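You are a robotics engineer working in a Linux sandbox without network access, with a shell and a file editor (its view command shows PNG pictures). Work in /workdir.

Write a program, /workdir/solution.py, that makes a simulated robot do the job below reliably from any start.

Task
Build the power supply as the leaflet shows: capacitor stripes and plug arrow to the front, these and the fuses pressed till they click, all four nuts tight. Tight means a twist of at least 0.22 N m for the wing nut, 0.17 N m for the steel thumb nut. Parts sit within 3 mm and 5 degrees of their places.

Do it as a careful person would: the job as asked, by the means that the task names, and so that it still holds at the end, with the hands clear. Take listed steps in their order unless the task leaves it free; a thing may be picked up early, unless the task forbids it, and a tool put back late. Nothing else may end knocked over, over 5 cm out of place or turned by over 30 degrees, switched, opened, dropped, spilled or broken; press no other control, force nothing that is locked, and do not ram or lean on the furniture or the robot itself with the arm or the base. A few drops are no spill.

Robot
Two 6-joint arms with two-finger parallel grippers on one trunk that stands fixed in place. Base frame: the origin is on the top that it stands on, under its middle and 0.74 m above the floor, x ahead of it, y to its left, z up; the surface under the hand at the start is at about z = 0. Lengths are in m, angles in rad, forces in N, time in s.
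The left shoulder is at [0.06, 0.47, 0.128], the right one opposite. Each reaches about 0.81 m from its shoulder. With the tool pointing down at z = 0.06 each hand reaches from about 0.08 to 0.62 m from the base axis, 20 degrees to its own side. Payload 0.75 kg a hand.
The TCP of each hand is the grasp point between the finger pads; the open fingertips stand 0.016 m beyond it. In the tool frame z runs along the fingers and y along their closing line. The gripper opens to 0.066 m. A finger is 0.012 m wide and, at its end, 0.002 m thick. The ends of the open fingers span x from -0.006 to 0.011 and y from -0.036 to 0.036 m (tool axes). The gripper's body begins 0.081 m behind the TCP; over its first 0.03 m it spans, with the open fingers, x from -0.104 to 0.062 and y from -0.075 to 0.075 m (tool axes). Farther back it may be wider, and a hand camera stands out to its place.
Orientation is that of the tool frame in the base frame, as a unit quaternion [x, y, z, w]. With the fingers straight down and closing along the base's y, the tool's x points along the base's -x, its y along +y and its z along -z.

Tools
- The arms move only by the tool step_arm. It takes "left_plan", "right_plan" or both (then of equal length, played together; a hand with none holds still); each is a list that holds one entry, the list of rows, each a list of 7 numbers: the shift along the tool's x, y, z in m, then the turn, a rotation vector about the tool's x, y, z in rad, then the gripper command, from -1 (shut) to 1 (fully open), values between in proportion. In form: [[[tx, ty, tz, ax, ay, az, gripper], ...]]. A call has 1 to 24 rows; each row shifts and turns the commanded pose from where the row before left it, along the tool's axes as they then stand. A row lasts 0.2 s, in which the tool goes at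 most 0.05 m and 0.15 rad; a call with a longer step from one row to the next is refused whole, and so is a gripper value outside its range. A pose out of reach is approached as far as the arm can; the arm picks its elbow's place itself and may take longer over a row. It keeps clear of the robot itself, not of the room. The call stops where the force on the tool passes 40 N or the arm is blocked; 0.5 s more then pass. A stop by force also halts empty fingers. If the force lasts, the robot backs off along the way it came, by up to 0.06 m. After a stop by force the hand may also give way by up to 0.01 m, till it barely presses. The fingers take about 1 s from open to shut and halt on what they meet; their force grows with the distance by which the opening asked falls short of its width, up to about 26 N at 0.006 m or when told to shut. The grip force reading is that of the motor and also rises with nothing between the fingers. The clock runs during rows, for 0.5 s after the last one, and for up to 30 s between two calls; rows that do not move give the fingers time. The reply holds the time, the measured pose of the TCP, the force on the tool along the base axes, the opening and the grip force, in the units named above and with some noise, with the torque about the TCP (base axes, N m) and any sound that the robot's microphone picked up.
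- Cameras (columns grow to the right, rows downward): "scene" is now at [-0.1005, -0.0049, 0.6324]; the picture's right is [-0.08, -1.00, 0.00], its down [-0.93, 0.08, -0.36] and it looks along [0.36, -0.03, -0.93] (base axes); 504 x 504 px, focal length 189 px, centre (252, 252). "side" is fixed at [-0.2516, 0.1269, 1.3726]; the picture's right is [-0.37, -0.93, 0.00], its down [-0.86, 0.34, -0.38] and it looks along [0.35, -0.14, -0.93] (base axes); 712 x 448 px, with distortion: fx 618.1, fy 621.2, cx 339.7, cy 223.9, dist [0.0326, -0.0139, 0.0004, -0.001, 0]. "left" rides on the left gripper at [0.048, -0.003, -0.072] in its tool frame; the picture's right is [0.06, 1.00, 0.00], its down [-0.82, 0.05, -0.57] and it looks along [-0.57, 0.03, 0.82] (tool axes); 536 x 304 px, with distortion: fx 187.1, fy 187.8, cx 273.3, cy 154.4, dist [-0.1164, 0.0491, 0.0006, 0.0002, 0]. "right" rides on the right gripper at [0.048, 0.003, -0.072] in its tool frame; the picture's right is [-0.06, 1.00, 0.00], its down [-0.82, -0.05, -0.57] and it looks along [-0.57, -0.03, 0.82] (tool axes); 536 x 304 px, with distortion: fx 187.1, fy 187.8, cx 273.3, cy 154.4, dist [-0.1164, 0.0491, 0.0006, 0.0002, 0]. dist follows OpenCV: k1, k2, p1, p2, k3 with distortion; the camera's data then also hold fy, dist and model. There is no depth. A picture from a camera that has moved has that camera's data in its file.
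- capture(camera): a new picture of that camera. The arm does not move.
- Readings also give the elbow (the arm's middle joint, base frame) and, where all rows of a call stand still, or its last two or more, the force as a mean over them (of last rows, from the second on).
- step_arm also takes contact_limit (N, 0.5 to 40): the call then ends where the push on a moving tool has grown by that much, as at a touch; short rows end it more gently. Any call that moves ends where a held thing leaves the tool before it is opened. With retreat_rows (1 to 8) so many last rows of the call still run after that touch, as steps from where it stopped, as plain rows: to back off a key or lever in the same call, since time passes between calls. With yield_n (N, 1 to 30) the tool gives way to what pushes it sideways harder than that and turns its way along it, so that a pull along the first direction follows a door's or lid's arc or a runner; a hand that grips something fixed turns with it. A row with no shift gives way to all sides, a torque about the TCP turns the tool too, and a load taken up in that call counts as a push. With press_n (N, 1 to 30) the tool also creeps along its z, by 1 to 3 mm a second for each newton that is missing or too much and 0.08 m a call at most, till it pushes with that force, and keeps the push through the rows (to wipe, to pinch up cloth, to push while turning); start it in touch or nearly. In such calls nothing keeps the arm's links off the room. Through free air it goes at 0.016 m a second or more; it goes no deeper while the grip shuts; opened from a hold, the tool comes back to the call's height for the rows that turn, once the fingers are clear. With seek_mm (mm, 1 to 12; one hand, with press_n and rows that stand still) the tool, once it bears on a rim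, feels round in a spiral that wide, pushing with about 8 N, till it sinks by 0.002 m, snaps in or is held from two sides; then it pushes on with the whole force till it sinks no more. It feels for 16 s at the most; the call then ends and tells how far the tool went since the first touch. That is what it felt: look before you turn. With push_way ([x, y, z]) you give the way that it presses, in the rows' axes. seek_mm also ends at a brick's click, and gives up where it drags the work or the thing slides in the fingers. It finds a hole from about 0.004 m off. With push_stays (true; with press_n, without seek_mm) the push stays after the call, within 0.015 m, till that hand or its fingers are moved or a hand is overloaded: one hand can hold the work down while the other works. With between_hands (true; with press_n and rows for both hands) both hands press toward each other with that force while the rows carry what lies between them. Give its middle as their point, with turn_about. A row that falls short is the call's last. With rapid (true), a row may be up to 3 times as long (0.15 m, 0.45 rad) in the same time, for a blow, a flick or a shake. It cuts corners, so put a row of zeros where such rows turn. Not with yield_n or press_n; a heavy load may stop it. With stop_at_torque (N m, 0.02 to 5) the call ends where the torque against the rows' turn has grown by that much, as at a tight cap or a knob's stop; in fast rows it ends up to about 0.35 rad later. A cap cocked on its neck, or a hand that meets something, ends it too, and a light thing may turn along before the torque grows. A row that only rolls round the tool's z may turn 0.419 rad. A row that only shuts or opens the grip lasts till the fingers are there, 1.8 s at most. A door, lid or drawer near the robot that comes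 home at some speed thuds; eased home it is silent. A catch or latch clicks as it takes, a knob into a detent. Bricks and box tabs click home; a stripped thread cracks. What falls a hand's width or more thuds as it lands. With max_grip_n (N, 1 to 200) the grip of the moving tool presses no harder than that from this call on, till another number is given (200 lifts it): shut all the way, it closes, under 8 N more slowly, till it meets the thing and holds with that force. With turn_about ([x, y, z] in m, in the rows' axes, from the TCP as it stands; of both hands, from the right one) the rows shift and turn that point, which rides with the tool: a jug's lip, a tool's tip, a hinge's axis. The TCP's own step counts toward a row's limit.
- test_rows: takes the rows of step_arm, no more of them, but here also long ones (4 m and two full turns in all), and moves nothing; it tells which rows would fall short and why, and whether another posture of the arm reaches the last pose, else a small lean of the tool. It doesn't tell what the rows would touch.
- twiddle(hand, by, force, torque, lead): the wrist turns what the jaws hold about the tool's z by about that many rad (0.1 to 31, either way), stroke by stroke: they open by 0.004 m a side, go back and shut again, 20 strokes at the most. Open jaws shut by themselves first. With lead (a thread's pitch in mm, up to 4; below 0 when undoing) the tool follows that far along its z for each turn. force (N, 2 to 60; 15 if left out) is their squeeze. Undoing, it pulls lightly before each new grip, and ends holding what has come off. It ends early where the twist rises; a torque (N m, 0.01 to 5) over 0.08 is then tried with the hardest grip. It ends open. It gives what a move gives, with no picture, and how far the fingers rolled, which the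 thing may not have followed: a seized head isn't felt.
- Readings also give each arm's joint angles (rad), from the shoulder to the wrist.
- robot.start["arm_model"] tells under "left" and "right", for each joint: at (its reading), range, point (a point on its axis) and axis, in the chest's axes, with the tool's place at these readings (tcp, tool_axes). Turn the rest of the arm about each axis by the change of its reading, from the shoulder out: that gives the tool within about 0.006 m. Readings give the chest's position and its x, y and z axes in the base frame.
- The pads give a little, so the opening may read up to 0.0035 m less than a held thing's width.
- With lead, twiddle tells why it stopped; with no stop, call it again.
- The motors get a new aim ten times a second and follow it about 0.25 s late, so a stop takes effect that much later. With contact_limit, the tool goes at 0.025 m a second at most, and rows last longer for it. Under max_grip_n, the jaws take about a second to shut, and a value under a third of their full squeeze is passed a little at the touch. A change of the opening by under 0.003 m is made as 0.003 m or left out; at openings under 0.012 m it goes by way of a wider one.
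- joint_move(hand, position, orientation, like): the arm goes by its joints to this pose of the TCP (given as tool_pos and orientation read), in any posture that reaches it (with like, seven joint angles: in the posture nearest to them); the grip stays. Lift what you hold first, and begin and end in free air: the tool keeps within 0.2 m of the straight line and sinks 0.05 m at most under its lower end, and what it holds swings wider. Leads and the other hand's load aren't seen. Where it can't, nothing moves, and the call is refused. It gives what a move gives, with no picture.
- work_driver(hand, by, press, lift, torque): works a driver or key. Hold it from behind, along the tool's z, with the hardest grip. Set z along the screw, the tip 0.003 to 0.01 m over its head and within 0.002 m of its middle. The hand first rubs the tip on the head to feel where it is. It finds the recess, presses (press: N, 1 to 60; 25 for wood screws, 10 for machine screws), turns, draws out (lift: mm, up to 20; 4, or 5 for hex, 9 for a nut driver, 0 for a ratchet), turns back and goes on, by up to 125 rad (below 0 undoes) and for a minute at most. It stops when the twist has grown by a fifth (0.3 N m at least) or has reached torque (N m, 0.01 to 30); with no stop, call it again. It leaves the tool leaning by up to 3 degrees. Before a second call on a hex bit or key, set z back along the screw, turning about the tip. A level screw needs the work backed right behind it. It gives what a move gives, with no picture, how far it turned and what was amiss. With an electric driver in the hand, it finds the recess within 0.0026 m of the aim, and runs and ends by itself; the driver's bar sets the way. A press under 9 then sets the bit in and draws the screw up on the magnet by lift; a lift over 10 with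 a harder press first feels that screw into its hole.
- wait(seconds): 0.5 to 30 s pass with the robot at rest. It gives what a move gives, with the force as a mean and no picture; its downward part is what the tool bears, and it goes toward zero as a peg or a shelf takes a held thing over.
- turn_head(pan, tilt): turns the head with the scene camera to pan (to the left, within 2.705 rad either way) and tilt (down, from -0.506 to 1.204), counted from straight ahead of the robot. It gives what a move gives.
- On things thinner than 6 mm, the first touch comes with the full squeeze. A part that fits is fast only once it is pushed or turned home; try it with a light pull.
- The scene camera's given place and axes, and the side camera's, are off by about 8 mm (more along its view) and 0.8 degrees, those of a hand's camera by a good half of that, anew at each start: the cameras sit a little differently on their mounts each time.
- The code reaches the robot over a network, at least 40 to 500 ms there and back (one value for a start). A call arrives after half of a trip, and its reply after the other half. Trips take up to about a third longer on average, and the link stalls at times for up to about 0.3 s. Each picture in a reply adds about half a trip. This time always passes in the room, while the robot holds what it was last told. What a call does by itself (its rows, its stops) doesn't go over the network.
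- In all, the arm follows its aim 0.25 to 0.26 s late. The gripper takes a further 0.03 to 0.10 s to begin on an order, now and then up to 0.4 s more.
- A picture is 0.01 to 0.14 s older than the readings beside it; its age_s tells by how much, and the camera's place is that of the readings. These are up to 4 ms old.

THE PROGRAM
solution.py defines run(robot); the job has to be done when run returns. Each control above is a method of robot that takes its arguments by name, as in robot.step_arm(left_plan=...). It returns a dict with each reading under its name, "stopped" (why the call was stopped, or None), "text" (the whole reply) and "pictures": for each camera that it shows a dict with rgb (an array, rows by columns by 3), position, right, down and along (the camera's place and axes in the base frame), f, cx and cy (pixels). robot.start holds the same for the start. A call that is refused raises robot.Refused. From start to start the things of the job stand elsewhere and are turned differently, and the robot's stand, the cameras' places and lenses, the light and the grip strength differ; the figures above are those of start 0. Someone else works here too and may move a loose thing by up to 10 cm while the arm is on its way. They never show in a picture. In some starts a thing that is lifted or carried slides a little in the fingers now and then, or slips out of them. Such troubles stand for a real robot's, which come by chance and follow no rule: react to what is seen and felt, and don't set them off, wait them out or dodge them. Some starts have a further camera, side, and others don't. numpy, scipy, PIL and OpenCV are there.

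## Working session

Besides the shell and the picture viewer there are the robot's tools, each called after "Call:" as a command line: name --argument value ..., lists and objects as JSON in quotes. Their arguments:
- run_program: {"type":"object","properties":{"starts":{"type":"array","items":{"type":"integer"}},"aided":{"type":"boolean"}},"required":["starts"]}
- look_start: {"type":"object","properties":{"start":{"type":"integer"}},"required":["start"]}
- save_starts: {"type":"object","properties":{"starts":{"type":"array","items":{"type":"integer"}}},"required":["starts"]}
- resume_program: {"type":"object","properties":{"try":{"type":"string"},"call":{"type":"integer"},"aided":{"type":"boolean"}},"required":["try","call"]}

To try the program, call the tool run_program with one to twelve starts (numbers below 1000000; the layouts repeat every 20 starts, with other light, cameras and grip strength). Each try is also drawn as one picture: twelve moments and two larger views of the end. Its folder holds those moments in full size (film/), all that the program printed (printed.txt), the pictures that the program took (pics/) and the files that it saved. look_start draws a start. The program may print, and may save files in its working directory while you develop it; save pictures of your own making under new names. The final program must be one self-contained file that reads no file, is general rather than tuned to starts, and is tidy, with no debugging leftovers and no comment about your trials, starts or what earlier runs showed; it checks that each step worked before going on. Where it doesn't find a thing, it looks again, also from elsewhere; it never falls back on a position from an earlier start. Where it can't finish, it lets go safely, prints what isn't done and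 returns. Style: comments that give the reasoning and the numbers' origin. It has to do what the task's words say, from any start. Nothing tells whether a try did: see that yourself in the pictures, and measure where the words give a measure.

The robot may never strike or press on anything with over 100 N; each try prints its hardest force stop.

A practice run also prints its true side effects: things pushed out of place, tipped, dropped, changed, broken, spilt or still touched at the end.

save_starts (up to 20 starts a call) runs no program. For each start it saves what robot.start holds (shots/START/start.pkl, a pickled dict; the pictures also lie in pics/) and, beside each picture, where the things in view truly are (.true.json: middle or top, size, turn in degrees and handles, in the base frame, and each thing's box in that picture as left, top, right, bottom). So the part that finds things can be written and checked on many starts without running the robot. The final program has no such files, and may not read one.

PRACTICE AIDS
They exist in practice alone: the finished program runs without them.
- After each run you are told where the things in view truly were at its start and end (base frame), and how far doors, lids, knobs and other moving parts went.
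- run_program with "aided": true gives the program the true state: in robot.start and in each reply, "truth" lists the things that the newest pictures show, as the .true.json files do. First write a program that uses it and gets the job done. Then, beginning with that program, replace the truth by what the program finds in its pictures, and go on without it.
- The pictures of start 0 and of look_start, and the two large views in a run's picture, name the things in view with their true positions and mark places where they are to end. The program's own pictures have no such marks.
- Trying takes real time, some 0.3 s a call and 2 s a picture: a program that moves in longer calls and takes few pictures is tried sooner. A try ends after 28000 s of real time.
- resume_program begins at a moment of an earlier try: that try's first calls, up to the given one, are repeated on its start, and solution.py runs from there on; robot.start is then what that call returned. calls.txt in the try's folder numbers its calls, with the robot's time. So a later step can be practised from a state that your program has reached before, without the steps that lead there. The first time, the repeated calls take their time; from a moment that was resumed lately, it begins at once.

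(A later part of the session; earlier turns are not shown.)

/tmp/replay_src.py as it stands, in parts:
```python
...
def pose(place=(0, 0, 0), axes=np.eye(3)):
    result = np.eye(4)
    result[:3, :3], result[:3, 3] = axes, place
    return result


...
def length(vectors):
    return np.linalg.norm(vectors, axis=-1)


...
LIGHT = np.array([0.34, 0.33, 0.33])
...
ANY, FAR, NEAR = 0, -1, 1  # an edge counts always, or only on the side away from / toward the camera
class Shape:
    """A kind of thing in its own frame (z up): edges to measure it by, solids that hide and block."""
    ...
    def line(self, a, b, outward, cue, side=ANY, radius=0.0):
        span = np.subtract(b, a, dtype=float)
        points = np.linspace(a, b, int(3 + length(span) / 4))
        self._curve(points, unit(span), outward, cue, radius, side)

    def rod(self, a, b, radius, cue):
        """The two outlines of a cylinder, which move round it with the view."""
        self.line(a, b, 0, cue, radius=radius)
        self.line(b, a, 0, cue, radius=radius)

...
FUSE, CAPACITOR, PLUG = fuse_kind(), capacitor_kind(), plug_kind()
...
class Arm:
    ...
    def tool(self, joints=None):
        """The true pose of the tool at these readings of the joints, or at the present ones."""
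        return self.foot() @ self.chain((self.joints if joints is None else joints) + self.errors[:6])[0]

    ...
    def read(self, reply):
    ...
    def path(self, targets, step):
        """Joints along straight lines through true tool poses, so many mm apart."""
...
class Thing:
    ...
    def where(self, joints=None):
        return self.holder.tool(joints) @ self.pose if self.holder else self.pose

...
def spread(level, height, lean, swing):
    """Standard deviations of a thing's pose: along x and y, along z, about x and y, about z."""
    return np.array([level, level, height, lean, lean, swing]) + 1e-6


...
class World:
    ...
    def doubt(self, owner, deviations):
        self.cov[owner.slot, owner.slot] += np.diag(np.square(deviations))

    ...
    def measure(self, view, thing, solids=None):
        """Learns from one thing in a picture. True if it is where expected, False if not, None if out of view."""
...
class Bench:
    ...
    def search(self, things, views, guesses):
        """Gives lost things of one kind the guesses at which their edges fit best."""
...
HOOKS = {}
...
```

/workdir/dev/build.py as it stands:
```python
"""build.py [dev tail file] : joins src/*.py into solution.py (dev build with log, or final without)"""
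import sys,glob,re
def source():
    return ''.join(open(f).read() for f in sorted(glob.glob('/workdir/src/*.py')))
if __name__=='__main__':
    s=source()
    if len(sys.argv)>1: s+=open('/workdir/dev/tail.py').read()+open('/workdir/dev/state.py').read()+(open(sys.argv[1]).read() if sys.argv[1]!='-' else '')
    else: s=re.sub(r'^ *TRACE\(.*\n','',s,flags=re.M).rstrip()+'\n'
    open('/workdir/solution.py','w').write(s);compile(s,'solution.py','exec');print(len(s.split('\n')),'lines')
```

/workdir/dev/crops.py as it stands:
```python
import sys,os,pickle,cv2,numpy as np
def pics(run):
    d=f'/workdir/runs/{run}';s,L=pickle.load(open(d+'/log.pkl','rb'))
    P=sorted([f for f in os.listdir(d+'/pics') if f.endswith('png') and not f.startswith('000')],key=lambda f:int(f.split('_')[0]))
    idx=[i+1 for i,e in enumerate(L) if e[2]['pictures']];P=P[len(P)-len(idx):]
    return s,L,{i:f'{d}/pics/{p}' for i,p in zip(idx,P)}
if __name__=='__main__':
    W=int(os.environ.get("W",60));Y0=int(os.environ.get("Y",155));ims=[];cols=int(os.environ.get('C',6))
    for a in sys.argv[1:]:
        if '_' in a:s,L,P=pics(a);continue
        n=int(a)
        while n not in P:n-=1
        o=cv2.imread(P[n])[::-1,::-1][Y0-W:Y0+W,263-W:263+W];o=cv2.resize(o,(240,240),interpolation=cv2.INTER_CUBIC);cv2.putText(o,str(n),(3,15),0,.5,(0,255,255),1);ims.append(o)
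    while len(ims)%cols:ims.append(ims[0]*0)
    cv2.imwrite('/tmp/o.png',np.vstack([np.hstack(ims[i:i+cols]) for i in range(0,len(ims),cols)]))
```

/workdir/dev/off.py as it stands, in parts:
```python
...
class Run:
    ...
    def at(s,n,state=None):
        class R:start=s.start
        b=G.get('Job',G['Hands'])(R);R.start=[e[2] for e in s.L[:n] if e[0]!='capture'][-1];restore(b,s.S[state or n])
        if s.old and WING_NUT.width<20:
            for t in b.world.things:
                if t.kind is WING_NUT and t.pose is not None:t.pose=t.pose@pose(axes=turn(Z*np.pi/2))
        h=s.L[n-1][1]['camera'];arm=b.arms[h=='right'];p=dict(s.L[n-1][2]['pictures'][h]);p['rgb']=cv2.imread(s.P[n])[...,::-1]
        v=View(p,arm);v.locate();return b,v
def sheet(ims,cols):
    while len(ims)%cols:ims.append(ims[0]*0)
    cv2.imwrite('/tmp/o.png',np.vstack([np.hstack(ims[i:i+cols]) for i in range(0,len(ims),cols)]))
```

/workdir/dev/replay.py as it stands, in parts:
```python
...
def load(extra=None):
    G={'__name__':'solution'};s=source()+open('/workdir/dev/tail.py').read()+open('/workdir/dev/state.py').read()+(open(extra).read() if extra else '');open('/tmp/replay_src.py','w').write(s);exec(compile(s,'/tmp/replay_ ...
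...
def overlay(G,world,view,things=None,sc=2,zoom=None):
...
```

```bash
cd /workdir && python3 - <<'E'
import pickle,numpy as np
np.set_printoptions(precision=4,suppress=True,linewidth=200)
s,L=pickle.load(open('runs/029_start91/log.pkl','rb'))
for i in (303,304,305,306):
    n,k,o=L[i-1];print(i,np.array(k['left_plan'][0])[-9:] if i==305 else '');print(o['text'][:900] if i==305 else (o['left_joint angles'],o['left_orientation']))
E
sed -n 552,600p runs/029_start89/said.txt | grep -v "height fuse" | cut -c1-130 | tail -12;  W=45 Y=150 python3 dev/crops.py 029_start89 608 610 616 621 628 648 650 652 654 659 663 724 743 745 754 847 852 860
```

```text
303 
([0.995, 0.487, 0.0, 1.414, 0.094, 1.272, -1.593], [0.957, 0.286, -0.048, -0.001])
304 
([0.99, 0.487, 0.0, 1.415, 0.094, 1.272, 1.522], [-0.277, 0.96, 0.002, -0.048])
305 [[ 0.0003 -0.0021 -0.007   0.0182  0.0003  0.0081  0.3333]
 [ 0.0006 -0.0007 -0.0054  0.0065 -0.0005  0.0007  0.3333]
 [ 0.     -0.0002 -0.0035  0.0025 -0.0023  0.0013  0.3333]
 [ 0.0004 -0.0002 -0.0035  0.0026 -0.0005  0.0007  0.3333]
 [-0.0005  0.0036  0.0083 -0.0166  0.0011 -0.0013  0.3333]
 [-0.0012  0.001   0.0145 -0.0222  0.0006 -0.0024  0.3333]
 [-0.0003 -0.0001  0.004   0.0001 -0.     -0.0007  0.3333]]
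time_s: 545.1
left_tool_pos: [0.3022, 0.0665, 0.0706]
left_orientation: [-0.276, 0.96, 0.002, -0.043]
left_contact_force: [0.5, -0.6, 1.5]
left_torque: [0.11, 0.02, -0.03]
left_grip_width: 0.0445
left_gripper_force: 0.1
left_joint angles: [0.995, 0.483, 0.0, 1.415, 0.087, 1.274, 1.529]
left_elbow: [0.165, 0.3089, 0.3659]
right_tool_pos: [0.1927, -0.3459, 0.1093]
right_orientation: [0.002, 1.0, 0.002, 0.002]
right_contact_force: [0.6, -0.6, 0.7]
right_torque: [-0.06, 0.08, 0.0]
right_grip_width: 0.0661
right_gripper_force: 0.1
right_joint angles: [0.752, -0.524, 0.0, 2.464, 0.0, 1.197, 0.754]
right_elbow: [-0.012, -0.5371, 0.4179]
left joints allow a turn about the tool's z of: [4.538, -1.396]
chest position: [0.0, 0.0001, 0.1279]
chest axes: [[1.0, 0.0, 0.0], [0.0, 1.0, 0.0], [0.0, 0.0, 1.0]]
head pan, tilt: [-0.051, 0.876]
stops so far: 1, the hardest at 40 N
stopped in row 3 (left hand
306 
([0.995, 0.483, 0.0, 1.415, 0.087, 1.274, 1.529], [-0.276, 0.96, 0.002, -0.044])
[841 1204s]   confirm True 0.4
[841 1204s]   approach 0 [ -0.15   0.16 -26.84]
[843 1206s]   approach 1 [-0.5   1.51 -1.55]
[843 1206s]   confirm True 0.42
[845 1208s]   taken 5.1 [ 2.47  0.   13.62] [ 2.67  0.12 13.64]
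[847 1210s]   lifted 5.1 [ 2.68  0.13 13.7 ] [-0.    0.19  0.14]
[852 1217s]   over True [-0.04  0.92 10.91]
[853 1219s]   lower 0 [-0.67 -0.38  7.35] [1. 2. 2.] 
[854 1220s]   lower 0 [ 0.13 -0.18  4.42] [-1.  1.  2.] 
[855 1221s]   lower 0 [0.09 0.17 3.52] [-0. -1.  6.] STALL
[856 1223s]   bear 7 [-0.07 -0.06  2.76] [-2. -3.  8.]
[857 1224s]    >> heard: snap
```

View /tmp/o.png

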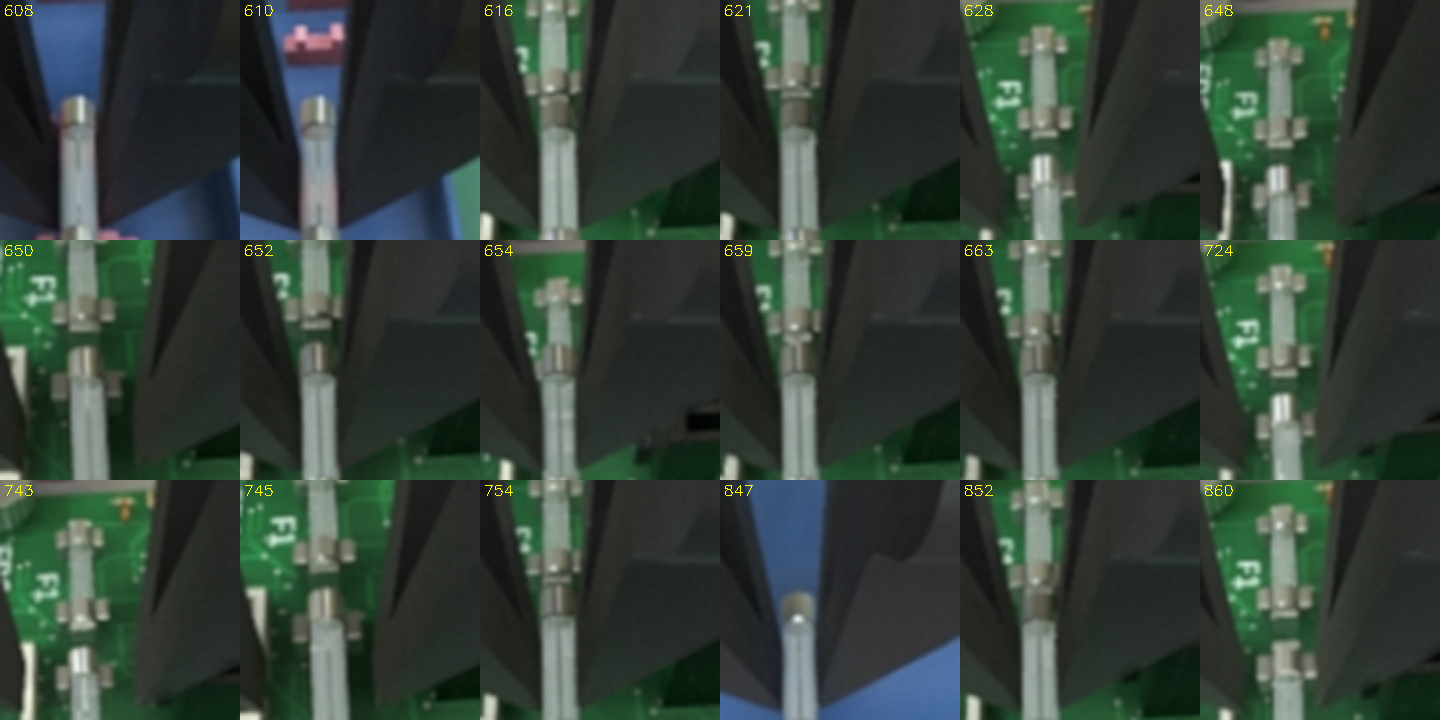

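```bash
cd /workdir && cat > dev/fuses.py <<'E'
import glob,re,sys
import numpy as np
def v(s):return [np.array(x.split(),float) for x in re.findall(r'\[([-\d. e]+)\]',s.split(']',1)[1])]
for f in sorted(sum((glob.glob(f'/workdir/runs/{r}_start*/said.txt') for r in sys.argv[1:]),[])):
    for blk in open(f).read().split('===== ')[1:]:
        if not blk.startswith('fuse'):continue
        L=blk.split('\n');i=next((i for i,l in enumerate(L) if 'taken' in l),None)
        if i is None:continue
        ap=[l for l in L[:i] if 'approach' in l][-1];t=v(L[i]);li=next((l for l in L if 'lifted' in l),None)
        if not li:continue
        low=[l for l in L if 'lower' in l];left=[l for l in L if ' left ' in l and '>>' not in l and 'MISHAP' not in l]
        print(f.split('/')[3][4:],re.search(r'grip (\S+)',blk)[1][0],'pre %.1f'%(2-v(ap)[0][0]),'taken %.1f meas %.1f lifted %.1f'%(t[0][0],t[1][0],v(li)[0][0]),'tries',low[-1].split()[3],'y %.1f'%v(low[-1])[0][1],'left %.1f'%v(left[0])[0][0],'bears',blk.count('bear'),'X'*blk.count('not click'))
E
python3 dev/fuses.py 020 021 029 | column -c 200
```

```text
bash: column: command not found
```

```bash
cd /workdir && python3 dev/fuses.py 020 021 029
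```

```text
start52 0 pre 2.4 taken 2.9 meas 2.9 lifted 2.4 tries 0 y -0.1 left 1.0 bears 2 
start52 0 pre 1.5 taken 2.3 meas 1.3 lifted 1.3 tries 1 y 0.3 left 0.5 bears 2 
start53 0 pre 2.3 taken 2.6 meas 2.2 lifted 2.2 tries 2 y 0.0 left 0.8 bears 2 
start53 0 pre 1.5 taken 1.2 meas 1.6 lifted 1.6 tries 0 y -0.1 left 0.7 bears 2 
start54 3 pre 2.4 taken 2.6 meas 2.4 lifted 2.4 tries 0 y 0.1 left 0.1 bears 3 
start54 3 pre 1.8 taken 1.9 meas 1.7 lifted 1.7 tries 0 y 0.2 left 0.3 bears 3 
start55 0 pre 1.3 taken 1.3 meas 1.1 lifted 1.1 tries 1 y 0.2 left -0.4 bears 3 
start55 0 pre 1.8 taken 2.0 meas 2.0 lifted 1.9 tries 0 y -0.3 left 0.3 bears 2 
start56 0 pre 3.3 taken 3.1 meas 3.1 lifted 3.0 tries 1 y -0.2 left 0.5 bears 2 
start56 0 pre 1.9 taken 2.3 meas 1.9 lifted 1.9 tries 0 y 0.3 left 0.8 bears 2 
start57 3 pre 2.1 taken 1.9 meas 1.8 lifted 1.9 tries 0 y -0.0 left 0.4 bears 2 
start57 3 pre 1.1 taken 1.3 meas 1.0 lifted 0.9 tries 0 y 0.3 left 0.3 bears 3 
start58 3 pre 2.4 taken 2.4 meas 2.3 lifted 2.2 tries 0 y 0.1 left 0.9 bears 2 
start58 3 pre 2.1 taken 2.0 meas 2.3 lifted 2.2 tries 1 y 0.4 left 0.5 bears 2 
start59 0 pre 0.8 taken 1.1 meas 0.9 lifted 0.8 tries 1 y 0.0 left 1.1 bears 2 
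start59 0 pre 2.1 taken 3.2 meas 2.8 lifted 2.7 tries 2 y 0.3 left 0.4 bears 2 
start60 3 pre 2.1 taken 1.1 meas 1.4 lifted 1.4 tries 0 y 0.3 left 0.7 bears 2 
start60 0 pre 1.8 taken 1.3 meas 0.8 lifted 0.8 tries 0 y 0.0 left 0.6 bears 2 
start61 0 pre 2.4 taken 2.3 meas 1.8 lifted 1.7 tries 1 y -0.1 left -0.6 bears 2 
start61 0 pre 1.2 taken 1.3 meas 1.1 lifted 1.1 tries 0 y -0.3 left 0.6 bears 2 
start63 0 pre 1.9 taken 1.6 meas 1.6 lifted 1.8 tries 0 y 0.5 left 0.2 bears 3 
start63 0 pre 2.8 taken 2.5 meas 2.1 lifted 2.1 tries 1 y 0.1 left 0.5 bears 2 
start62 0 pre 1.8 taken 1.8 meas 1.8 lifted 1.9 tries 1 y -0.1 left 0.4 bears 2 
start62 0 pre 2.4 taken 2.8 meas 2.3 lifted 2.3 tries 2 y 0.2 left 0.1 bears 3 
start64 3 pre 2.8 taken 2.5 meas 2.6 lifted 2.6 tries 2 y 0.3 left -0.2 bears 3 
start64 3 pre 2.3 taken 2.1 meas 1.9 lifted 1.9 tries 0 y 0.1 left 0.2 bears 3 
start65 0 pre 2.9 taken 3.1 meas 3.0 lifted 3.0 tries 0 y 0.4 left -0.1 bears 3 
start65 0 pre 1.1 taken 0.9 meas 1.1 lifted 1.1 tries 0 y 0.1 left 0.9 bears 2 
start66 0 pre 1.4 taken 1.0 meas 1.1 lifted 1.1 tries 0 y 0.3 left 0.1 bears 2 
start66 0 pre 2.2 taken 2.7 meas 2.5 lifted 2.5 tries 0 y 0.2 left 0.9 bears 2 
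start67 0 pre 1.2 taken 1.4 meas 1.1 lifted 1.1 tries 0 y 0.1 left -0.2 bears 3 
start67 0 pre 2.1 taken 2.2 meas 2.1 lifted 2.1 tries 0 y 0.5 left 0.5 bears 2 
start68 0 pre 1.6 taken 1.4 meas 1.0 lifted 0.9 tries 0 y -0.5 left -0.4 bears 3 
start68 0 pre 1.9 taken 2.4 meas 2.5 lifted 2.5 tries 0 y -0.1 left 0.6 bears 2 
start69 0 pre 1.8 taken 1.8 meas 1.2 lifted 1.2 tries 0 y -0.3 left 0.9 bears 2 
start69 3 pre 2.0 taken 1.5 meas 1.2 lifted 1.2 tries 0 y 0.4 left -0.1 bears 5 
start70 0 pre 2.9 taken 2.8 meas 2.4 lifted 2.4 tries 0 y 0.3 left 0.6 bears 2 
start70 3 pre 2.4 taken 2.6 meas 2.4 lifted 2.4 tries 0 y 0.2 left 0.9 bears 2 
start71 3 pre 2.0 taken 2.5 meas 2.6 lifted 2.5 tries 1 y -0.0 left -0.4 bears 3 
start71 0 pre 2.5 taken 1.8 meas 2.0 lifted 2.0 tries 0 y -0.4 left -0.1 bears 3 
start72 0 pre 1.4 taken 1.2 meas 1.1 lifted 1.1 tries 0 y 0.1 left 0.0 bears 3 
start72 0 pre 1.8 taken 1.8 meas 1.2 lifted 1.2 tries 0 y 0.1 left -0.4 bears 3 
start73 0 pre 1.6 taken 1.8 meas 1.1 lifted 1.0 tries 0 y -0.1 left -0.1 bears 2 
start73 3 pre 1.9 taken 1.7 meas 1.3 lifted 1.3 tries 2 y -0.4 left 0.0 bears 10 X
start74 0 pre 1.4 taken 1.8 meas 1.3 lifted 1.3 tries 0 y -0.2 left 0.7 bears 2 
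start74 0 pre 1.8 taken 1.2 meas 1.4 lifted 1.4 tries 0 y 0.1 left 0.5 bears 2 
start87 0 pre 1.2 taken 1.1 meas 0.8 lifted 0.8 tries 0 y -0.5 left 0.8 bears 2 
start87 0 pre 1.7 taken 1.7 meas 1.8 lifted 1.8 tries 0 y 0.0 left -0.3 bears 3 
start88 0 pre 1.4 taken 1.6 meas 0.9 lifted 0.9 tries 2 y -0.2 left -0.6 bears 2 
start88 0 pre 2.2 taken 1.8 meas 2.0 lifted 2.0 tries 1 y -0.6 left -0.1 bears 5 
start89 0 pre 2.0 taken 2.0 meas 1.1 lifted 1.0 tries 0 y -0.2 left 0.1 bears 2 
start89 3 pre 1.6 taken 3.0 meas 3.0 lifted 3.0 tries 0 y 0.2 left 0.9 bears 18 XX
start90 3 pre 2.8 taken 2.8 meas 2.7 lifted 2.7 tries 0 y 0.1 left 1.1 bears 2 
start90 0 pre 2.3 taken 2.0 meas 2.0 lifted 2.0 tries 0 y 0.1 left 1.3 bears 1 
start91 3 pre 2.7 taken 2.5 meas 2.1 lifted 2.1 tries 1 y 0.5 left 0.3 bears 3 
start91 3 pre 2.1 taken 2.2 meas 1.8 lifted 1.7 tries 0 y -0.5 left 0.4 bears 2 
start92 0 pre 2.1 taken 2.2 meas 1.9 lifted 1.8 tries 0 y -0.4 left -0.2 bears 3 
start92 3 pre 1.1 taken 1.0 meas 1.3 lifted 1.3 tries 0 y 0.2 left 0.2 bears 3 
start93 0 pre 2.3 taken 1.4 meas 1.1 lifted 1.0 tries 0 y 0.3 left 0.8 bears 2 
start93 0 pre 3.3 taken 3.2 meas 3.2 lifted 3.2 tries 0 y 0.0 left 0.1 bears 2 
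start94 3 pre 1.8 taken 2.1 meas 2.4 lifted 2.4 tries 0 y 0.3 left -0.9 bears 2 
start94 0 pre 1.2 taken 0.6 meas 0.7 lifted 0.7 tries 1 y 0.3 left 0.2 bears 2 
start95 0 pre 2.3 taken 2.5 meas 2.3 lifted 2.3 tries 0 y -0.1 left 0.3 bears 2 
start95 0 pre 1.8 taken 2.3 meas 1.9 lifted 1.9 tries 0 y -0.4 left 0.9 bears 2 
start96 0 pre 1.4 taken 1.7 meas 1.6 lifted 1.6 tries 1 y -0.0 left 1.1 bears 2 
start96 0 pre 2.5 taken 2.4 meas 2.0 lifted 2.0 tries 0 y -0.1 left -0.2 bears 2 
start97 3 pre 1.4 taken 1.2 meas 1.4 lifted 1.4 tries 1 y 0.1 left -0.2 bears 3 
start97 0 pre 1.8 taken 2.2 meas 1.8 lifted 1.8 tries 0 y 0.1 left 0.5 bears 2 
start98 0 pre 2.9 taken 2.5 meas 2.5 lifted 2.5 tries 0 y 0.3 left 0.4 bears 3 
start98 0 pre 1.6 taken 1.1 meas 1.2 lifted 1.2 tries 0 y 0.5 left 0.2 bears 2 
```

```bash
cd /workdir && cat dev/snap.py dev/off.py dev/replay.py dev/state.py | cut -c1-260
```

```text
"""snap.py RUN: replays a try with its own source and stores the state after each look"""
import sys;sys.path.insert(0,'/workdir/dev')
from replay import *
from state import snapshot
run=sys.argv[1];G=load_run(run);snaps={}
def look(b,v,out):
    n=len(G['LOG']);snaps[n]=snapshot(b);snaps[n]['out']=[out.get(t) for t in b.world.things];snaps[n]['hand']=v.arm.hand
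G['HOOKS']['look']=look
play(G,run)
pickle.dump(snaps,open(f'/workdir/states/{run}.pkl','wb'))
"""offline harness: the present source on the stored state and picture of a look"""
import sys;sys.path.insert(0,'/workdir/dev')
from replay import *
from crops import pics
G=load();globals().update({k:v for k,v in G.items() if not k.startswith('__') and k not in('run','play')})
class Run:
    def __init__(s,run):
        s.start,s.L,s.P=pics(run);s.S=pickle.load(open(f'/workdir/states/{run}.pkl','rb'));s.old=run<'015'
    def at(s,n,state=None):
        class R:start=s.start
        b=G.get('Job',G['Hands'])(R);R.start=[e[2] for e in s.L[:n] if e[0]!='capture'][-1];restore(b,s.S[state or n])
        if s.old and WING_NUT.width<20:
            for t in b.world.things:
                if t.kind is WING_NUT and t.pose is not None:t.pose=t.pose@pose(axes=turn(Z*np.pi/2))
        h=s.L[n-1][1]['camera'];arm=b.arms[h=='right'];p=dict(s.L[n-1][2]['pictures'][h]);p['rgb']=cv2.imread(s.P[n])[...,::-1]
        v=View(p,arm);v.locate();return b,v
def sheet(ims,cols):
    while len(ims)%cols:ims.append(ims[0]*0)
    cv2.imwrite('/tmp/o.png',np.vstack([np.hstack(ims[i:i+cols]) for i in range(0,len(ims),cols)]))
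"""replays a try's replies to the present source"""
import sys,pickle,cv2,numpy as np
sys.path.insert(0,'/workdir/dev')
from build import source
from mont import mont
class End(BaseException):pass
class Fake:
    replay=True
    class Refused(Exception):pass
    def __init__(s,run,upto=1e9):
        s.d=f'/workdir/runs/{run}';s.start,s.log=pickle.load(open(s.d+'/log.pkl','rb'));s.i=0;s.upto=upto
        import os;s.pics=sorted([f for f in os.listdir(s.d+'/pics') if f.endswith('png') and not f.startswith('000')],key=lambda f:int(f.split('_')[0]))
        s.pics=s.pics[len(s.pics)-sum(len(e[2]['pictures']) for e in s.log):]
    def __getattr__(s,name):
        def call(**k):
            if s.i>=min(len(s.log),s.upto) or s.log[s.i][0]!=name:print('replay ends at',s.i,name);raise End
            o=s.log[s.i][2];s.i+=1
            for c,p in o['pictures'].items():p['rgb']=cv2.imread(f'{s.d}/pics/{s.pics.pop(0)}')[...,::-1]
            return o
        return call
def load(extra=None):
    G={'__name__':'solution'};s=source()+open('/workdir/dev/tail.py').read()+open('/workdir/dev/state.py').read()+(open(extra).read() if extra else '');open('/tmp/replay_src.py','w').write(s);exec(compile(s,'/tmp/replay_src.py','exec'),G);return G
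def play(G,run,upto=1e9):
    try:G['run'](Fake(run,upto))
    except End:pass
def overlay(G,world,view,things=None,sc=2,zoom=None):
    o=cv2.resize(view.rgb.astype(np.uint8)[...,::-1],None,fx=sc,fy=sc,interpolation=cv2.INTER_CUBIC);cam=world.camera(view);sol=world.solids();c=None
    for t in things or world.things:
        if t.pose is None:continue
        f=t.where(view.joints if t.holder is view.arm else None);rel=G['inverse'](cam)@f
        P=G['carry'](f,t.kind.seen_from(G['inverse'](rel)[:3,3])[0]);keep,u,n,_=world._edges(view,t.kind,rel,~world.hidden(P,cam[:3,3],sol))
        if t is zoom:c=view.pixels(G['carry'](rel,[0,0,t.kind.face*.6]))
        if not len(u):continue
        off,ok=view.edge_offsets(u,n,t.kind.edges[keep,9:12],2)
        for p,g in zip((u+.5)*sc-.5,ok&(abs(off)<.8)):cv2.circle(o,(int(p[0]+.5),int(p[1]+.5)),1,(0,255,0) if g else (255,0,255),-1)
    if c is not None:o=cv2.getRectSubPix(o,(400,400),tuple(float(x) for x in (c+.5)*sc))
    return np.ascontiguousarray(o[::-1,::-1])
def load_run(run):
    G={'__name__':'solution'};f=f'/workdir/runs/{run}/solution.py';exec(compile(open(f).read(),f,'exec'),G);return G
def truth(G):
    for n,k,o in G['LOG'][::-1]:
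        if o.get('truth'):return o['truth']
def snapshot(b):
    import copy
    arms = [{k: v for k, v in a.__dict__.items() if k not in ('robot', 'reply', 'view')} for a in b.arms]
    things = [{**t.__dict__, 'kind': t.kind.name, 'upright_kind': None, 'holder': t.holder and t.holder.hand} for t in b.world.things]
    return copy.deepcopy(dict(arms=arms, things=things, cov=b.world.cov, tray=b.tray, parking=[b.parking[a] for a in b.arms]))
def restore(b, d):
    kinds = {k.name: k for k in LOOSE_KINDS + [CHASSIS]}; hands = {a.hand: a for a in b.arms}
    for a, e in zip(b.arms, d['arms']): a.__dict__.update(e); a.read(b.robot.start)
    b.world.things = []
    for e in d['things']:
        t = Thing(None, None); t.__dict__.update({**e, 'kind': kinds[e['kind']], 'upright_kind': kinds[e['kind']], 'holder': hands.get(e['holder'])}); b.world.things.append(t)
    b.chassis = b.world.things[0]; b.world.cov = d['cov']; b.tray = d['tray']; b.parking = dict(zip(b.arms, d['parking']))
```

```bash
cd /workdir && export OMP_NUM_THREADS=1 OPENBLAS_NUM_THREADS=1 && time python3 dev/snap.py 029_start89 | tail -3; cat > /tmp/t.py <<'E'
import sys;sys.path.insert(0,'/workdir/dev')
from off import *
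np.set_printoptions(precision=2,suppress=True)
R=Run('029_start89');ims=[]
for n in (585,587,604,606,608,610,614,616):
    b,v=R.at(n);F=[t for t in b.world.things if t.kind is FUSE and not t.mounted];t=min(F,key=lambda t:length(t.where()[:3,3]-v.arm.tool()[:3,3]))
    HOOKS['sight']=lambda w,v,t,s,p:print(n,t.pose[:3,3],s and (s.agreeing,s.expected,s.step[:3],s.step[3:]*57.3,round(s.step@np.linalg.inv(p)@s.step,1)))
    o=overlay(G,b.world,v,[t],4,t);ims.append(cv2.resize(o,(360,360)))
    b.world.measure(v,t)
    if t.holder:
        b,v=R.at(n);t=next(t for t in b.world.things if t.holder);b.world.doubt(t,spread(1,.5,.02,.005));b.world.measure(v,t)
sheet(ims,4)
E
python3 /tmp/t.py
```

```text
Trying again: the fuse did not go down to its seat
The power supply is built.
end 937 1325.8 43
585 [2.03 0.   9.68] (np.int64(9), 14, array([1.01, 0.02, 0.03]), array([-0.  ,  0.12, -0.11]), np.float64(4.1))
585 [2.03 0.   9.68] (np.int64(11), 15, array([1.02, 0.07, 0.06]), array([-0.15,  0.68,  0.04]), np.float64(1.4))
587 [1.07 0.01 9.68] (np.int64(10), 16, array([ 0.05, -0.06, -0.01]), array([-0.  ,  0.06,  0.15]), np.float64(0.6))
587 [1.07 0.01 9.68] (np.int64(9), 15, array([ 0.16, -0.2 , -0.04]), array([0.01, 0.54, 0.02]), np.float64(0.3))
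604 [ 182.38 -284.77   16.29] (np.int64(19), 26, array([-0.11, -0.08, -0.03]), array([-0.  , -0.  , -0.04]), np.float64(0.8))
606 [ 182.38 -284.79   16.28] (np.int64(20), 26, array([-0.16,  0.03, -0.01]), array([ 0.01,  0.  , -0.04]), np.float64(1.2))
608 [ 2.95  0.   10.72] (np.int64(7), 14, array([1.44, 0.11, 0.1 ]), array([-0.01,  0.04, -0.56]), np.float64(9.3))
608 [ 2.95  0.   10.72] (np.int64(9), 14, array([1.61, 0.21, 0.13]), array([-0.16,  0.45, -0.5 ]), np.float64(2.8))
610 [ 2.95  0.   10.72] (np.int64(7), 14, array([0.21, 0.02, 0.04]), array([ 0.  , -0.04,  0.43]), np.float64(0.7))
610 [ 2.95  0.   10.72] (np.int64(9), 14, array([0.33, 0.02, 0.6 ]), array([ 0.01, -1.8 ,  0.38]), np.float64(3.9))
614 [ 2.95  0.   10.72] (np.int64(8), 14, array([1.28, 0.02, 0.14]), array([ 0.  ,  0.12, -0.13]), np.float64(6.5))
614 [ 2.95  0.   10.72] (np.int64(10), 15, array([-0.15,  0.17,  0.13]), array([0.05, 0.05, 0.72]), np.float64(1.3))
616 [ 2.95  0.   10.72] (np.int64(9), 15, array([-0.09,  0.02,  0.02]), array([ 0.01, -0.03,  0.71]), np.float64(1.1))
616 [ 2.95  0.   10.72] (np.int64(9), 15, array([-0.01, -0.03,  0.56]), array([ 0.05, -1.4 ,  0.3 ]), np.float64(2.8))
real	0m42.580s
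user	0m42.639s
sys	0m0.500s
```

View /tmp/o.png

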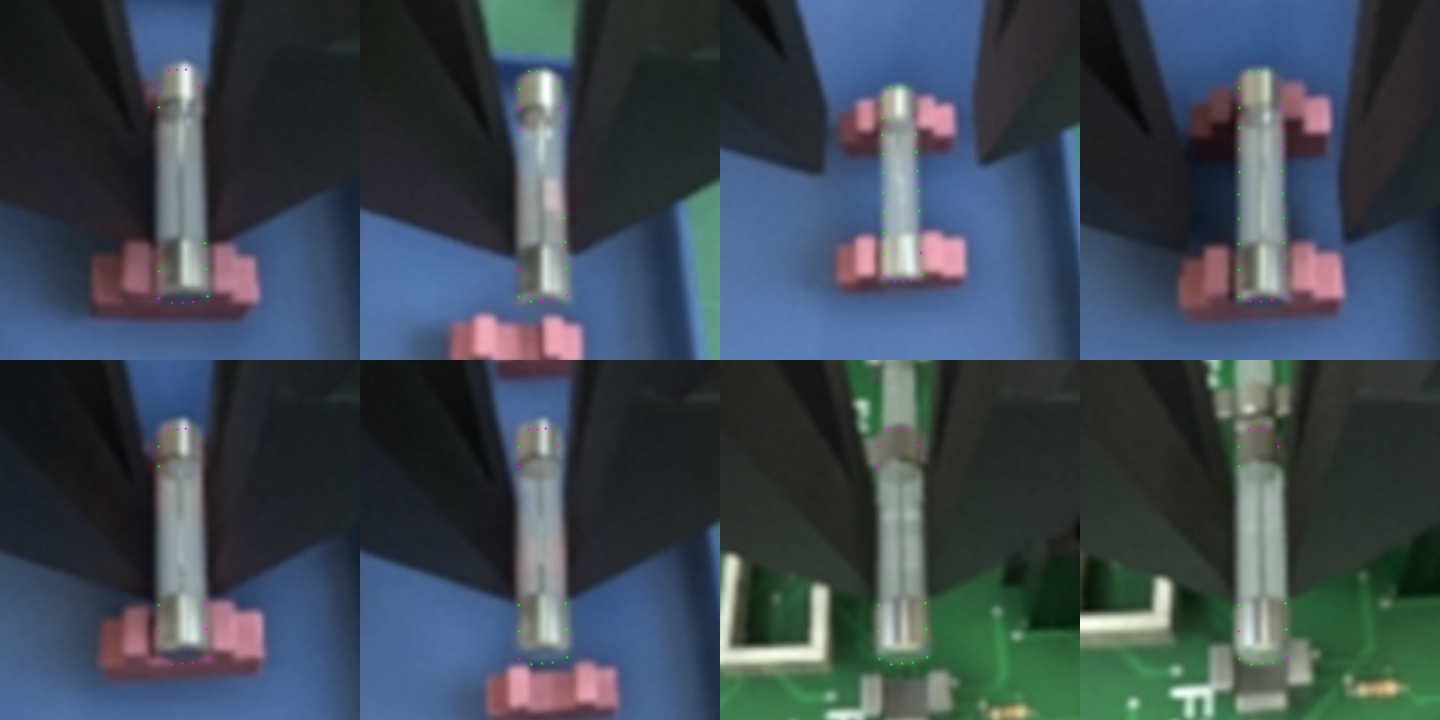

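```bash
cd /workdir && cat > /tmp/t.py <<'E'
import glob,re,sys,pickle
import numpy as np
np.set_printoptions(precision=2,suppress=True,linewidth=200)
D={'wing':[],'thum':[]}
for f in sorted(sum((glob.glob(f'/workdir/runs/{r}_start*/said.txt') for r in ('020','021','029')),[])):
    s,L=pickle.load(open(f.replace('said.txt','log.pkl'),'rb'))
    for blk in open(f).read().split('===== ')[1:]:
        if blk[:4] not in D or 'first stroke' not in blk:continue
        for l in blk.split('first stroke')[-1].split('\n'):
            m=re.match(r'\[(\d+) .*approach (\d) \[(.*)\]',l)
            if m:
                n=int(m[1]);e=L[n-1]
                while e[0]=='capture':n-=1;e=L[n-1]
                h='left' if 'left_plan' in e[1] else 'right'
                D[blk[:4]].append([int(m[2]),*map(float,m[3].split()),*e[2][h+'_contact_force'],e[2][h+'_torque'][2]])
for k,d in D.items():
    d=np.array(d)
    for first in (1,0):
      a=d[(d[:,0]==0)==first];print(k,'first' if first else 'again',len(a))
      for lo,hi in zip([-9,-3,-2,-1,0,1,1.5,2,2.5,3],[-3,-2,-1,0,1,1.5,2,2.5,3,9]):
        b=a[(a[:,3]>=lo)&(a[:,3]<hi)]
        if len(b):print('  ',lo,hi,len(b),'fz',b[:,6].mean().round(1),b[:,6].max(),'side',np.hypot(b[:,4],b[:,5]).mean().round(1),np.hypot(b[:,4],b[:,5]).max().round(1),'tq',b[:,7].mean().round(3),b[:,7].min())
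E
python3 /tmp/t.py
```

```text
wing first 853
   -9 -3 71 fz -0.7 1.3 side 1.6 4.8 tq -0.004 -0.08
   -3 -2 8 fz -0.4 0.9 side 1.9 3.1 tq -0.001 -0.03
   -2 -1 75 fz -0.6 1.1 side 1.7 4.9 tq -0.005 -0.06
   -1 0 190 fz -0.8 0.9 side 1.5 5.7 tq -0.007 -0.07
   0 1 325 fz -0.7 1.5 side 1.5 5.5 tq -0.003 -0.06
   1 1.5 95 fz -0.6 1.0 side 1.4 4.4 tq -0.005 -0.06
   1.5 2 43 fz -0.3 1.6 side 1.5 3.5 tq -0.006 -0.04
   2 2.5 29 fz -0.7 0.3 side 1.7 5.0 tq -0.007 -0.05
   2.5 3 5 fz -0.1 2.2 side 2.1 3.9 tq 0.0 -0.04
   3 9 11 fz -1.0 0.4 side 2.1 4.7 tq 0.001 -0.03
wing again 421
   -9 -3 4 fz 1.5 1.9 side 0.9 1.0 tq -0.002 -0.04
   -3 -2 13 fz 1.7 2.3 side 1.1 1.8 tq -0.015 -0.05
   -2 -1 80 fz 1.8 3.1 side 0.9 2.6 tq -0.001 -0.05
   -1 0 148 fz 1.8 3.2 side 0.9 2.1 tq -0.004 -0.06
   0 1 89 fz 1.7 3.0 side 1.0 2.3 tq 0.002 -0.04
   1 1.5 14 fz 1.3 2.2 side 1.4 3.6 tq 0.003 -0.03
   1.5 2 13 fz 1.6 2.5 side 1.2 2.8 tq 0.005 -0.03
   2 2.5 28 fz 1.8 4.7 side 0.9 2.3 tq -0.003 -0.06
   2.5 3 19 fz 1.9 6.2 side 0.9 2.1 tq 0.004 -0.07
   3 9 13 fz 2.3 4.5 side 0.8 2.1 tq 0.005 -0.05
thum first 635
   -9 -3 27 fz -0.4 1.3 side 1.5 3.8 tq -0.0 -0.05
   -3 -2 48 fz -0.6 0.6 side 1.9 4.9 tq 0.002 -0.05
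   -2 -1 104 fz -0.5 1.0 side 1.5 4.5 tq -0.004 -0.07
   -1 0 186 fz -0.6 1.4 side 1.6 5.4 tq -0.001 -0.06
   0 1 165 fz -0.6 1.5 side 1.6 5.1 tq -0.004 -0.06
   1 1.5 49 fz -0.6 1.3 side 1.6 4.0 tq -0.002 -0.04
   1.5 2 36 fz -0.4 1.4 side 1.4 3.7 tq -0.001 -0.05
   2 2.5 17 fz -0.5 0.6 side 2.1 4.4 tq 0.003 -0.04
   2.5 3 3 fz -0.9 0.2 side 2.2 3.6 tq -0.037 -0.06
thum again 295
   -9 -3 1 fz 1.8 1.8 side 1.8 1.8 tq 0.02 0.02
   -3 -2 10 fz 1.7 2.7 side 0.8 1.6 tq 0.009 -0.03
   -2 -1 51 fz 1.7 2.8 side 0.9 1.7 tq -0.004 -0.07
   -1 0 104 fz 1.7 11.6 side 1.0 2.9 tq -0.001 -0.05
   0 1 49 fz 1.7 2.7 side 1.0 3.0 tq -0.006 -0.07
   1 1.5 17 fz 1.5 2.5 side 1.1 2.2 tq -0.0 -0.03
   1.5 2 13 fz 1.5 2.2 side 1.1 2.7 tq 0.005 -0.04
   2 2.5 22 fz 1.7 2.5 side 0.8 1.8 tq -0.005 -0.05
   2.5 3 20 fz 1.9 5.0 side 1.0 1.7 tq 0.001 -0.04
   3 9 8 fz 1.9 2.5 side 1.0 1.7 tq -0.005 -0.04
```

```bash
cd /workdir && grep -n "=====\|MISHAP\|FIND\|TURN\|laid" runs/029_start92/said.txt | sed -n 12,40p | cut -c1-190; awk '/===== thumb/{c++} c>=1' runs/029_start92/said.txt | awk '/===== fuse/{exit}1' | grep "=====\|stroke\|tighten\|height" | cut -c1-120; grep "MISHAP\|FIND" -B1 runs/029_start93/said.txt | cut -c1-170
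```

```text
275:[395 650s] ===== spacer
293:[416 677s] ===== board
310:[436 705s] ===== thumb nut
354:[504 829s] ===== thumb nut
364:[515 844s] MISHAP the hand was stopped in row 1 (right hand): the held thing left the tool; the commanded pose is now the measured one
366:[525 858s] FIND thumb nut ('TIPPED', np.float64(22.8)) [ 188.66 -170.24   63.94] (array([ 192.31, -154.09,    5.31]), array([ 0.01, -0.02, 85.97]))
367:[525 858s] TURN UP -0.83 0.0
377:[536 876s] MISHAP the hand was stopped in row 1 (right hand): the held thing left the tool; the commanded pose is now the measured one
379:[547 894s] FIND thumb nut ('TIPPED', np.float64(22.8)) [ 190.7  -154.65   57.39] (array([ 178.45, -154.88,    5.28]), array([ 0.01,  0.01, 91.72]))
380:[547 894s] TURN UP 0.42 0.0
390:[567 928s]   laid [ 199.62 -201.67    5.54] [  0.1   -0.1  -29.87] 7.46 [ 1.1   0.05  2.23 -0.04  0.89  1.6 ] [-0.9 -1.7 15.8]
391:[577 941s] FIND thumb nut ('TIPPED', np.float64(22.8)) [ 199.62 -201.67    5.54] (array([ 201.23, -198.53,    5.24]), array([  0.01,   0.02, -30.87]))
392:[577 941s] TURN UP 7.46 0.0
400:[594 975s]   laid [ 199.26 -191.28    7.92] [ 1.   -0.59  0.25] 7.98 [ 1.66  0.22  2.37 -1.15  1.05  2.46] [-3.6 -0.9 11.4]
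401:[604 990s] FIND thumb nut False [ 199.26 -191.28    7.92] (array([ 200.41, -191.9 ,    5.21]), array([-0.02,  0.01, -0.  ]))
451:[680 1120s] ===== fuse
470:[708 1162s] ===== fuse
490:[737 1206s] ===== capacitor
513:[761 1240s] ===== capacitor
535:[782 1267s] ===== plug
[436 705s] ===== thumb nut
[444 716s]   height thumb nut 0.0 0.35 0.35
[448 726s]   height thumb nut 0.0 0.44 0.44
[450 728s]   height thumb nut 0.0 0.46 0.46
[455 736s]   first stroke True [ 0.48 -0.13  4.11] 0.05 23.0 [-2. -3.  3.]
[461 747s]   stroke 8.84 True [ 1.78  0.9  18.29] 0.07 23.0 22.7 [-0.  2. -7.]
[464 755s]   stroke 13.23 True [ 1.08  0.95 18.26] 0.06 22.7 21.9 [ 2.  3. -2.]
[467 762s]   stroke 17.61 True [ 1.74  1.06 18.14] 0.05 22.1 22.1 [ 1.  2. -3.]
[472 774s]   stroke 21.99 True [ 1.07  0.37 17.47] 0.04 21.9 21.9 [ 0.  3. -9.]
[477 784s]   stroke 26.37 True [ 2.2   0.26 20.52] 0.03 22.1 22.1 [ 0. -1. -7.]
[480 793s]   stroke 30.75 True [ 1.97  0.96 20.76] 0.04 22.1 22.1 [ 1.  0. -1.]
[483 801s]   stroke 35.14 True [ 1.68  1.13 20.6 ] 0.03 22.1 22.1 [ 0. -0. -2.]
[488 811s]   stroke 38.23 False [-2.28  0.15 17.83] -0.18 21.9 22.1 [-0. -2. -2.]
[489 811s]   height thumb nut 0.0 0.37 0.37
[496 820s]   tighten 0.29 [0.18] 22.1 [ 1.87  0.17 20.86]
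[499 823s]   tighten 0.29 [0.31 0.28 0.22] 22.1 [ 1.37 -0.17 20.89]
[502 826s]   tighten 0.29 [0.32 0.33 0.27] 22.4 [ 1.35 -0.14 20.97]
[504 829s] ===== thumb nut
[513 841s]   height thumb nut 0.0 0.33 0.33
[533 871s]   height thumb nut -1.0 0.27 0.19
[557 909s]   height thumb nut 0.5 0.23 0.17
[585 957s]   height thumb nut 1.0 0.16 0.11
[612 1004s]   height thumb nut 0.0 0.31 0.31
[616 1013s]   height thumb nut 0.0 0.42 0.42
[618 1015s]   height thumb nut 0.0 0.43 0.43
[623 1024s]   first stroke True [0.15 0.07 4.18] 0.02 22.1 [-1. -4. -2.]
[629 1034s]   stroke 8.83 True [ 0.96  0.8  19.11] 0.04 22.1 22.1 [ 1. -1. -5.]
[632 1042s]   stroke 13.22 True [-0.03  0.95 19.01] 0.03 21.9 21.9 [1. 1. 0.]
[635 1050s]   stroke 17.6 True [ 0.21  0.97 18.72] 0.02 21.9 21.9 [ 3.  3. -0.]
[638 1058s]   stroke 21.97 True [ 0.18  0.97 18.73] 0.05 21.9 21.9 [ 1.  1. -0.]
[641 1065s]   stroke 26.36 True [-0.24  0.99 18.75] 0.05 21.9 21.9 [ 0.  1. -0.]
[644 1073s]   stroke 30.75 True [ 0.    1.1  18.24] 0.06 21.9 21.9 [ 1.  1. -0.]
[647 1080s]   stroke 35.13 True [-0.22  1.04 18.24] 0.08 21.9 21.9 [ 1.  1. -0.]
[650 1088s]   stroke 37.86 False [-1.74 -0.44 17.63] -0.27 21.9 22.1 [1. 2. 1.]
[651 1088s]   height thumb nut -1.0 0.23 0.03
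[658 1097s]   tighten 0.29 [0.1] 22.1 [ 3.81 -0.03 19.77]
[660 1099s]   tighten 0.29 [0.28 0.22] 22.1 [ 3.76 -0.08 19.58]
[663 1102s]   tighten 0.29 [0.34 0.27 0.21] 22.4 [ 4.07 -0.07 19.55]
[666 1105s]   tighten 0.29 [0.31 0.25 0.22] 22.7 [ 4.01  0.14 19.61]
[667 1106s]   tighten 0.29 [0.2] 22.7 [ 4.06  0.08 19.61]
[668 1107s]   tighten 0.29 [0.19] 23.0 [ 4.54  0.1  19.72]
[669 1108s]   tighten 0.29 [0.15] 22.7 [ 4.66  0.08 19.71]
[670 1109s]   tighten 0.29 [0.12] 22.7 [ 4.78 -0.04 19.72]
[671 1110s]   tighten 0.29 [0.06] 22.1 [ 5.46  0.08 19.71]
[672 1112s]   tighten 0.29 [0.22] 21.9 [ 5.45  0.07 19.71]
[675 1114s]   tighten 0.29 [0.3  0.29 0.23] 22.1 [ 6.26 -0.09 19.8 ]
[678 1117s]   tighten 0.29 [0.36 0.31 0.3 ] 22.1 [ 6.95 -0.04 19.86]
[427 730s]    >> stopped in row 1 (right hand): the held thing left the tool; the commanded pose is now the measured one
[427 730s] MISHAP the hand was stopped in row 1 (right hand): the held thing left the tool; the commanded pose is now the measured one
[428 732s] free hand 0.0
[437 745s] FIND board False [ 303.26 -331.13   26.45] (array([ 303.06, -331.18,   15.19]), array([ 0.01, -0.04, -0.48]))
```

```bash
cd /workdir && export OMP_NUM_THREADS=1 OPENBLAS_NUM_THREADS=1 && (for s in 87 88 90 91 92 93; do python3 dev/snap.py 029_start$s | tail -1; done & for s in 94 95 96 97 98; do python3 dev/snap.py 029_start$s | tail -1; done; wait) ; cat > dev/fusefit.py <<'E'
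import sys,re;sys.path.insert(0,'/workdir/dev')
from off import *
np.set_printoptions(precision=2,suppress=True,linewidth=200)
def model(caps):
    k=Shape()
    if caps:
        k.rod((-9,0,0),(9,0,0),2.8,LIGHT)
    else:k.rod((-15, 0, 0), (15, 0, 0), 2.8, LIGHT)
    for sign in (1,-1):
        if caps:k.rod((sign*10.7,0,0),(sign*15,0,0),caps,LIGHT)
        for end, side in ((15.9, FAR), (16.5, NEAR)):k.line((sign * end, -1.2, 2.8), (sign * end, 1.2, 2.8), sign * X, LIGHT, side)
    FUSE.edges,FUSE.curves=k.edges,k.curves
C=[]
for s in range(87,99):
    R=Run(f'029_start{s}')
    for blk in open(f'/workdir/runs/029_start{s}/said.txt').read().split('===== ')[1:]:
        if blk.startswith('fuse'):C.append((s,R,*[int(re.search(r'\[(\d+) \d+s\]   '+w,blk)[1]) for w in('taken','lifted')]))
for caps in (0,2.8,3.0):
    model(caps);out=[]
    for s,R,n1,n2 in C:
        row=[]
        for dx in (-1.5,0,1.5):
            b,v=R.at(n1);t=next(t for t in b.world.things if t.holder);x0=t.pose[0,3]-1.5*(s==89 and n1>600);t.pose[0,3]=x0+dx
            a=b.world.measure(v,t);v2=R.at(n2)[1];v2.arm=v.arm
            b.world.doubt(t,spread(0.1,0.2,0.004,0.005));c=b.world.measure(v2,t);row.append([t.pose[0,3]-x0,bool(a)+bool(c)])
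        out.append(row)
    o=np.array(out);print(caps,'accepted',o[...,1].mean(0),'none',(o[...,1]==0).sum(0),'mean',o[...,0].mean(0),'sd',o[...,0].std(0))
E
python3 dev/fusefit.py
```

```text
end 695 1014.7 36
end 728 1175.8 45
end 687 1204.2 42
end 712 1134.0 41
end 699 1066.2 42
end 702 1022.0 49
end 697 1060.3 39
end 710 1206.7 40
end 712 1212.1 41
end 807 1303.7 59
end 706 1213.9 55
0 accepted [1.54 0.21 1.38] none [ 3 20  5] mean [-0.55  0.03  1.43] sd [0.47 0.08 0.11]
2.8 accepted [0.58 0.88 1.67] none [13 10  2] mean [-1.38  0.12  1.43] sd [0.23 0.12 0.1 ]
3.0 accepted [0.58 0.71 1.67] none [13 11  1] mean [-1.44  0.11  1.42] sd [0.08 0.13 0.09]
```

```bash
cd /workdir && export OMP_NUM_THREADS=1 OPENBLAS_NUM_THREADS=1 && sed -i 's/restore(b,s.S\[state or n\])/restore(b,__import__("copy").deepcopy(s.S[state or n]))/' dev/off.py && python3 dev/fusefit.py
```

```text
0 accepted [1.54 1.46 1.21] none [3 3 6] mean [-0.55 -0.17  0.45] sd [0.47 0.32 0.66]
2.8 accepted [1.75 1.79 1.67] none [1 0 0] mean [-0.47 -0.19  0.12] sd [0.38 0.32 0.4 ]
3.0 accepted [1.75 1.83 1.75] none [2 0 0] mean [-0.51 -0.19  0.11] sd [0.44 0.32 0.4 ]
```

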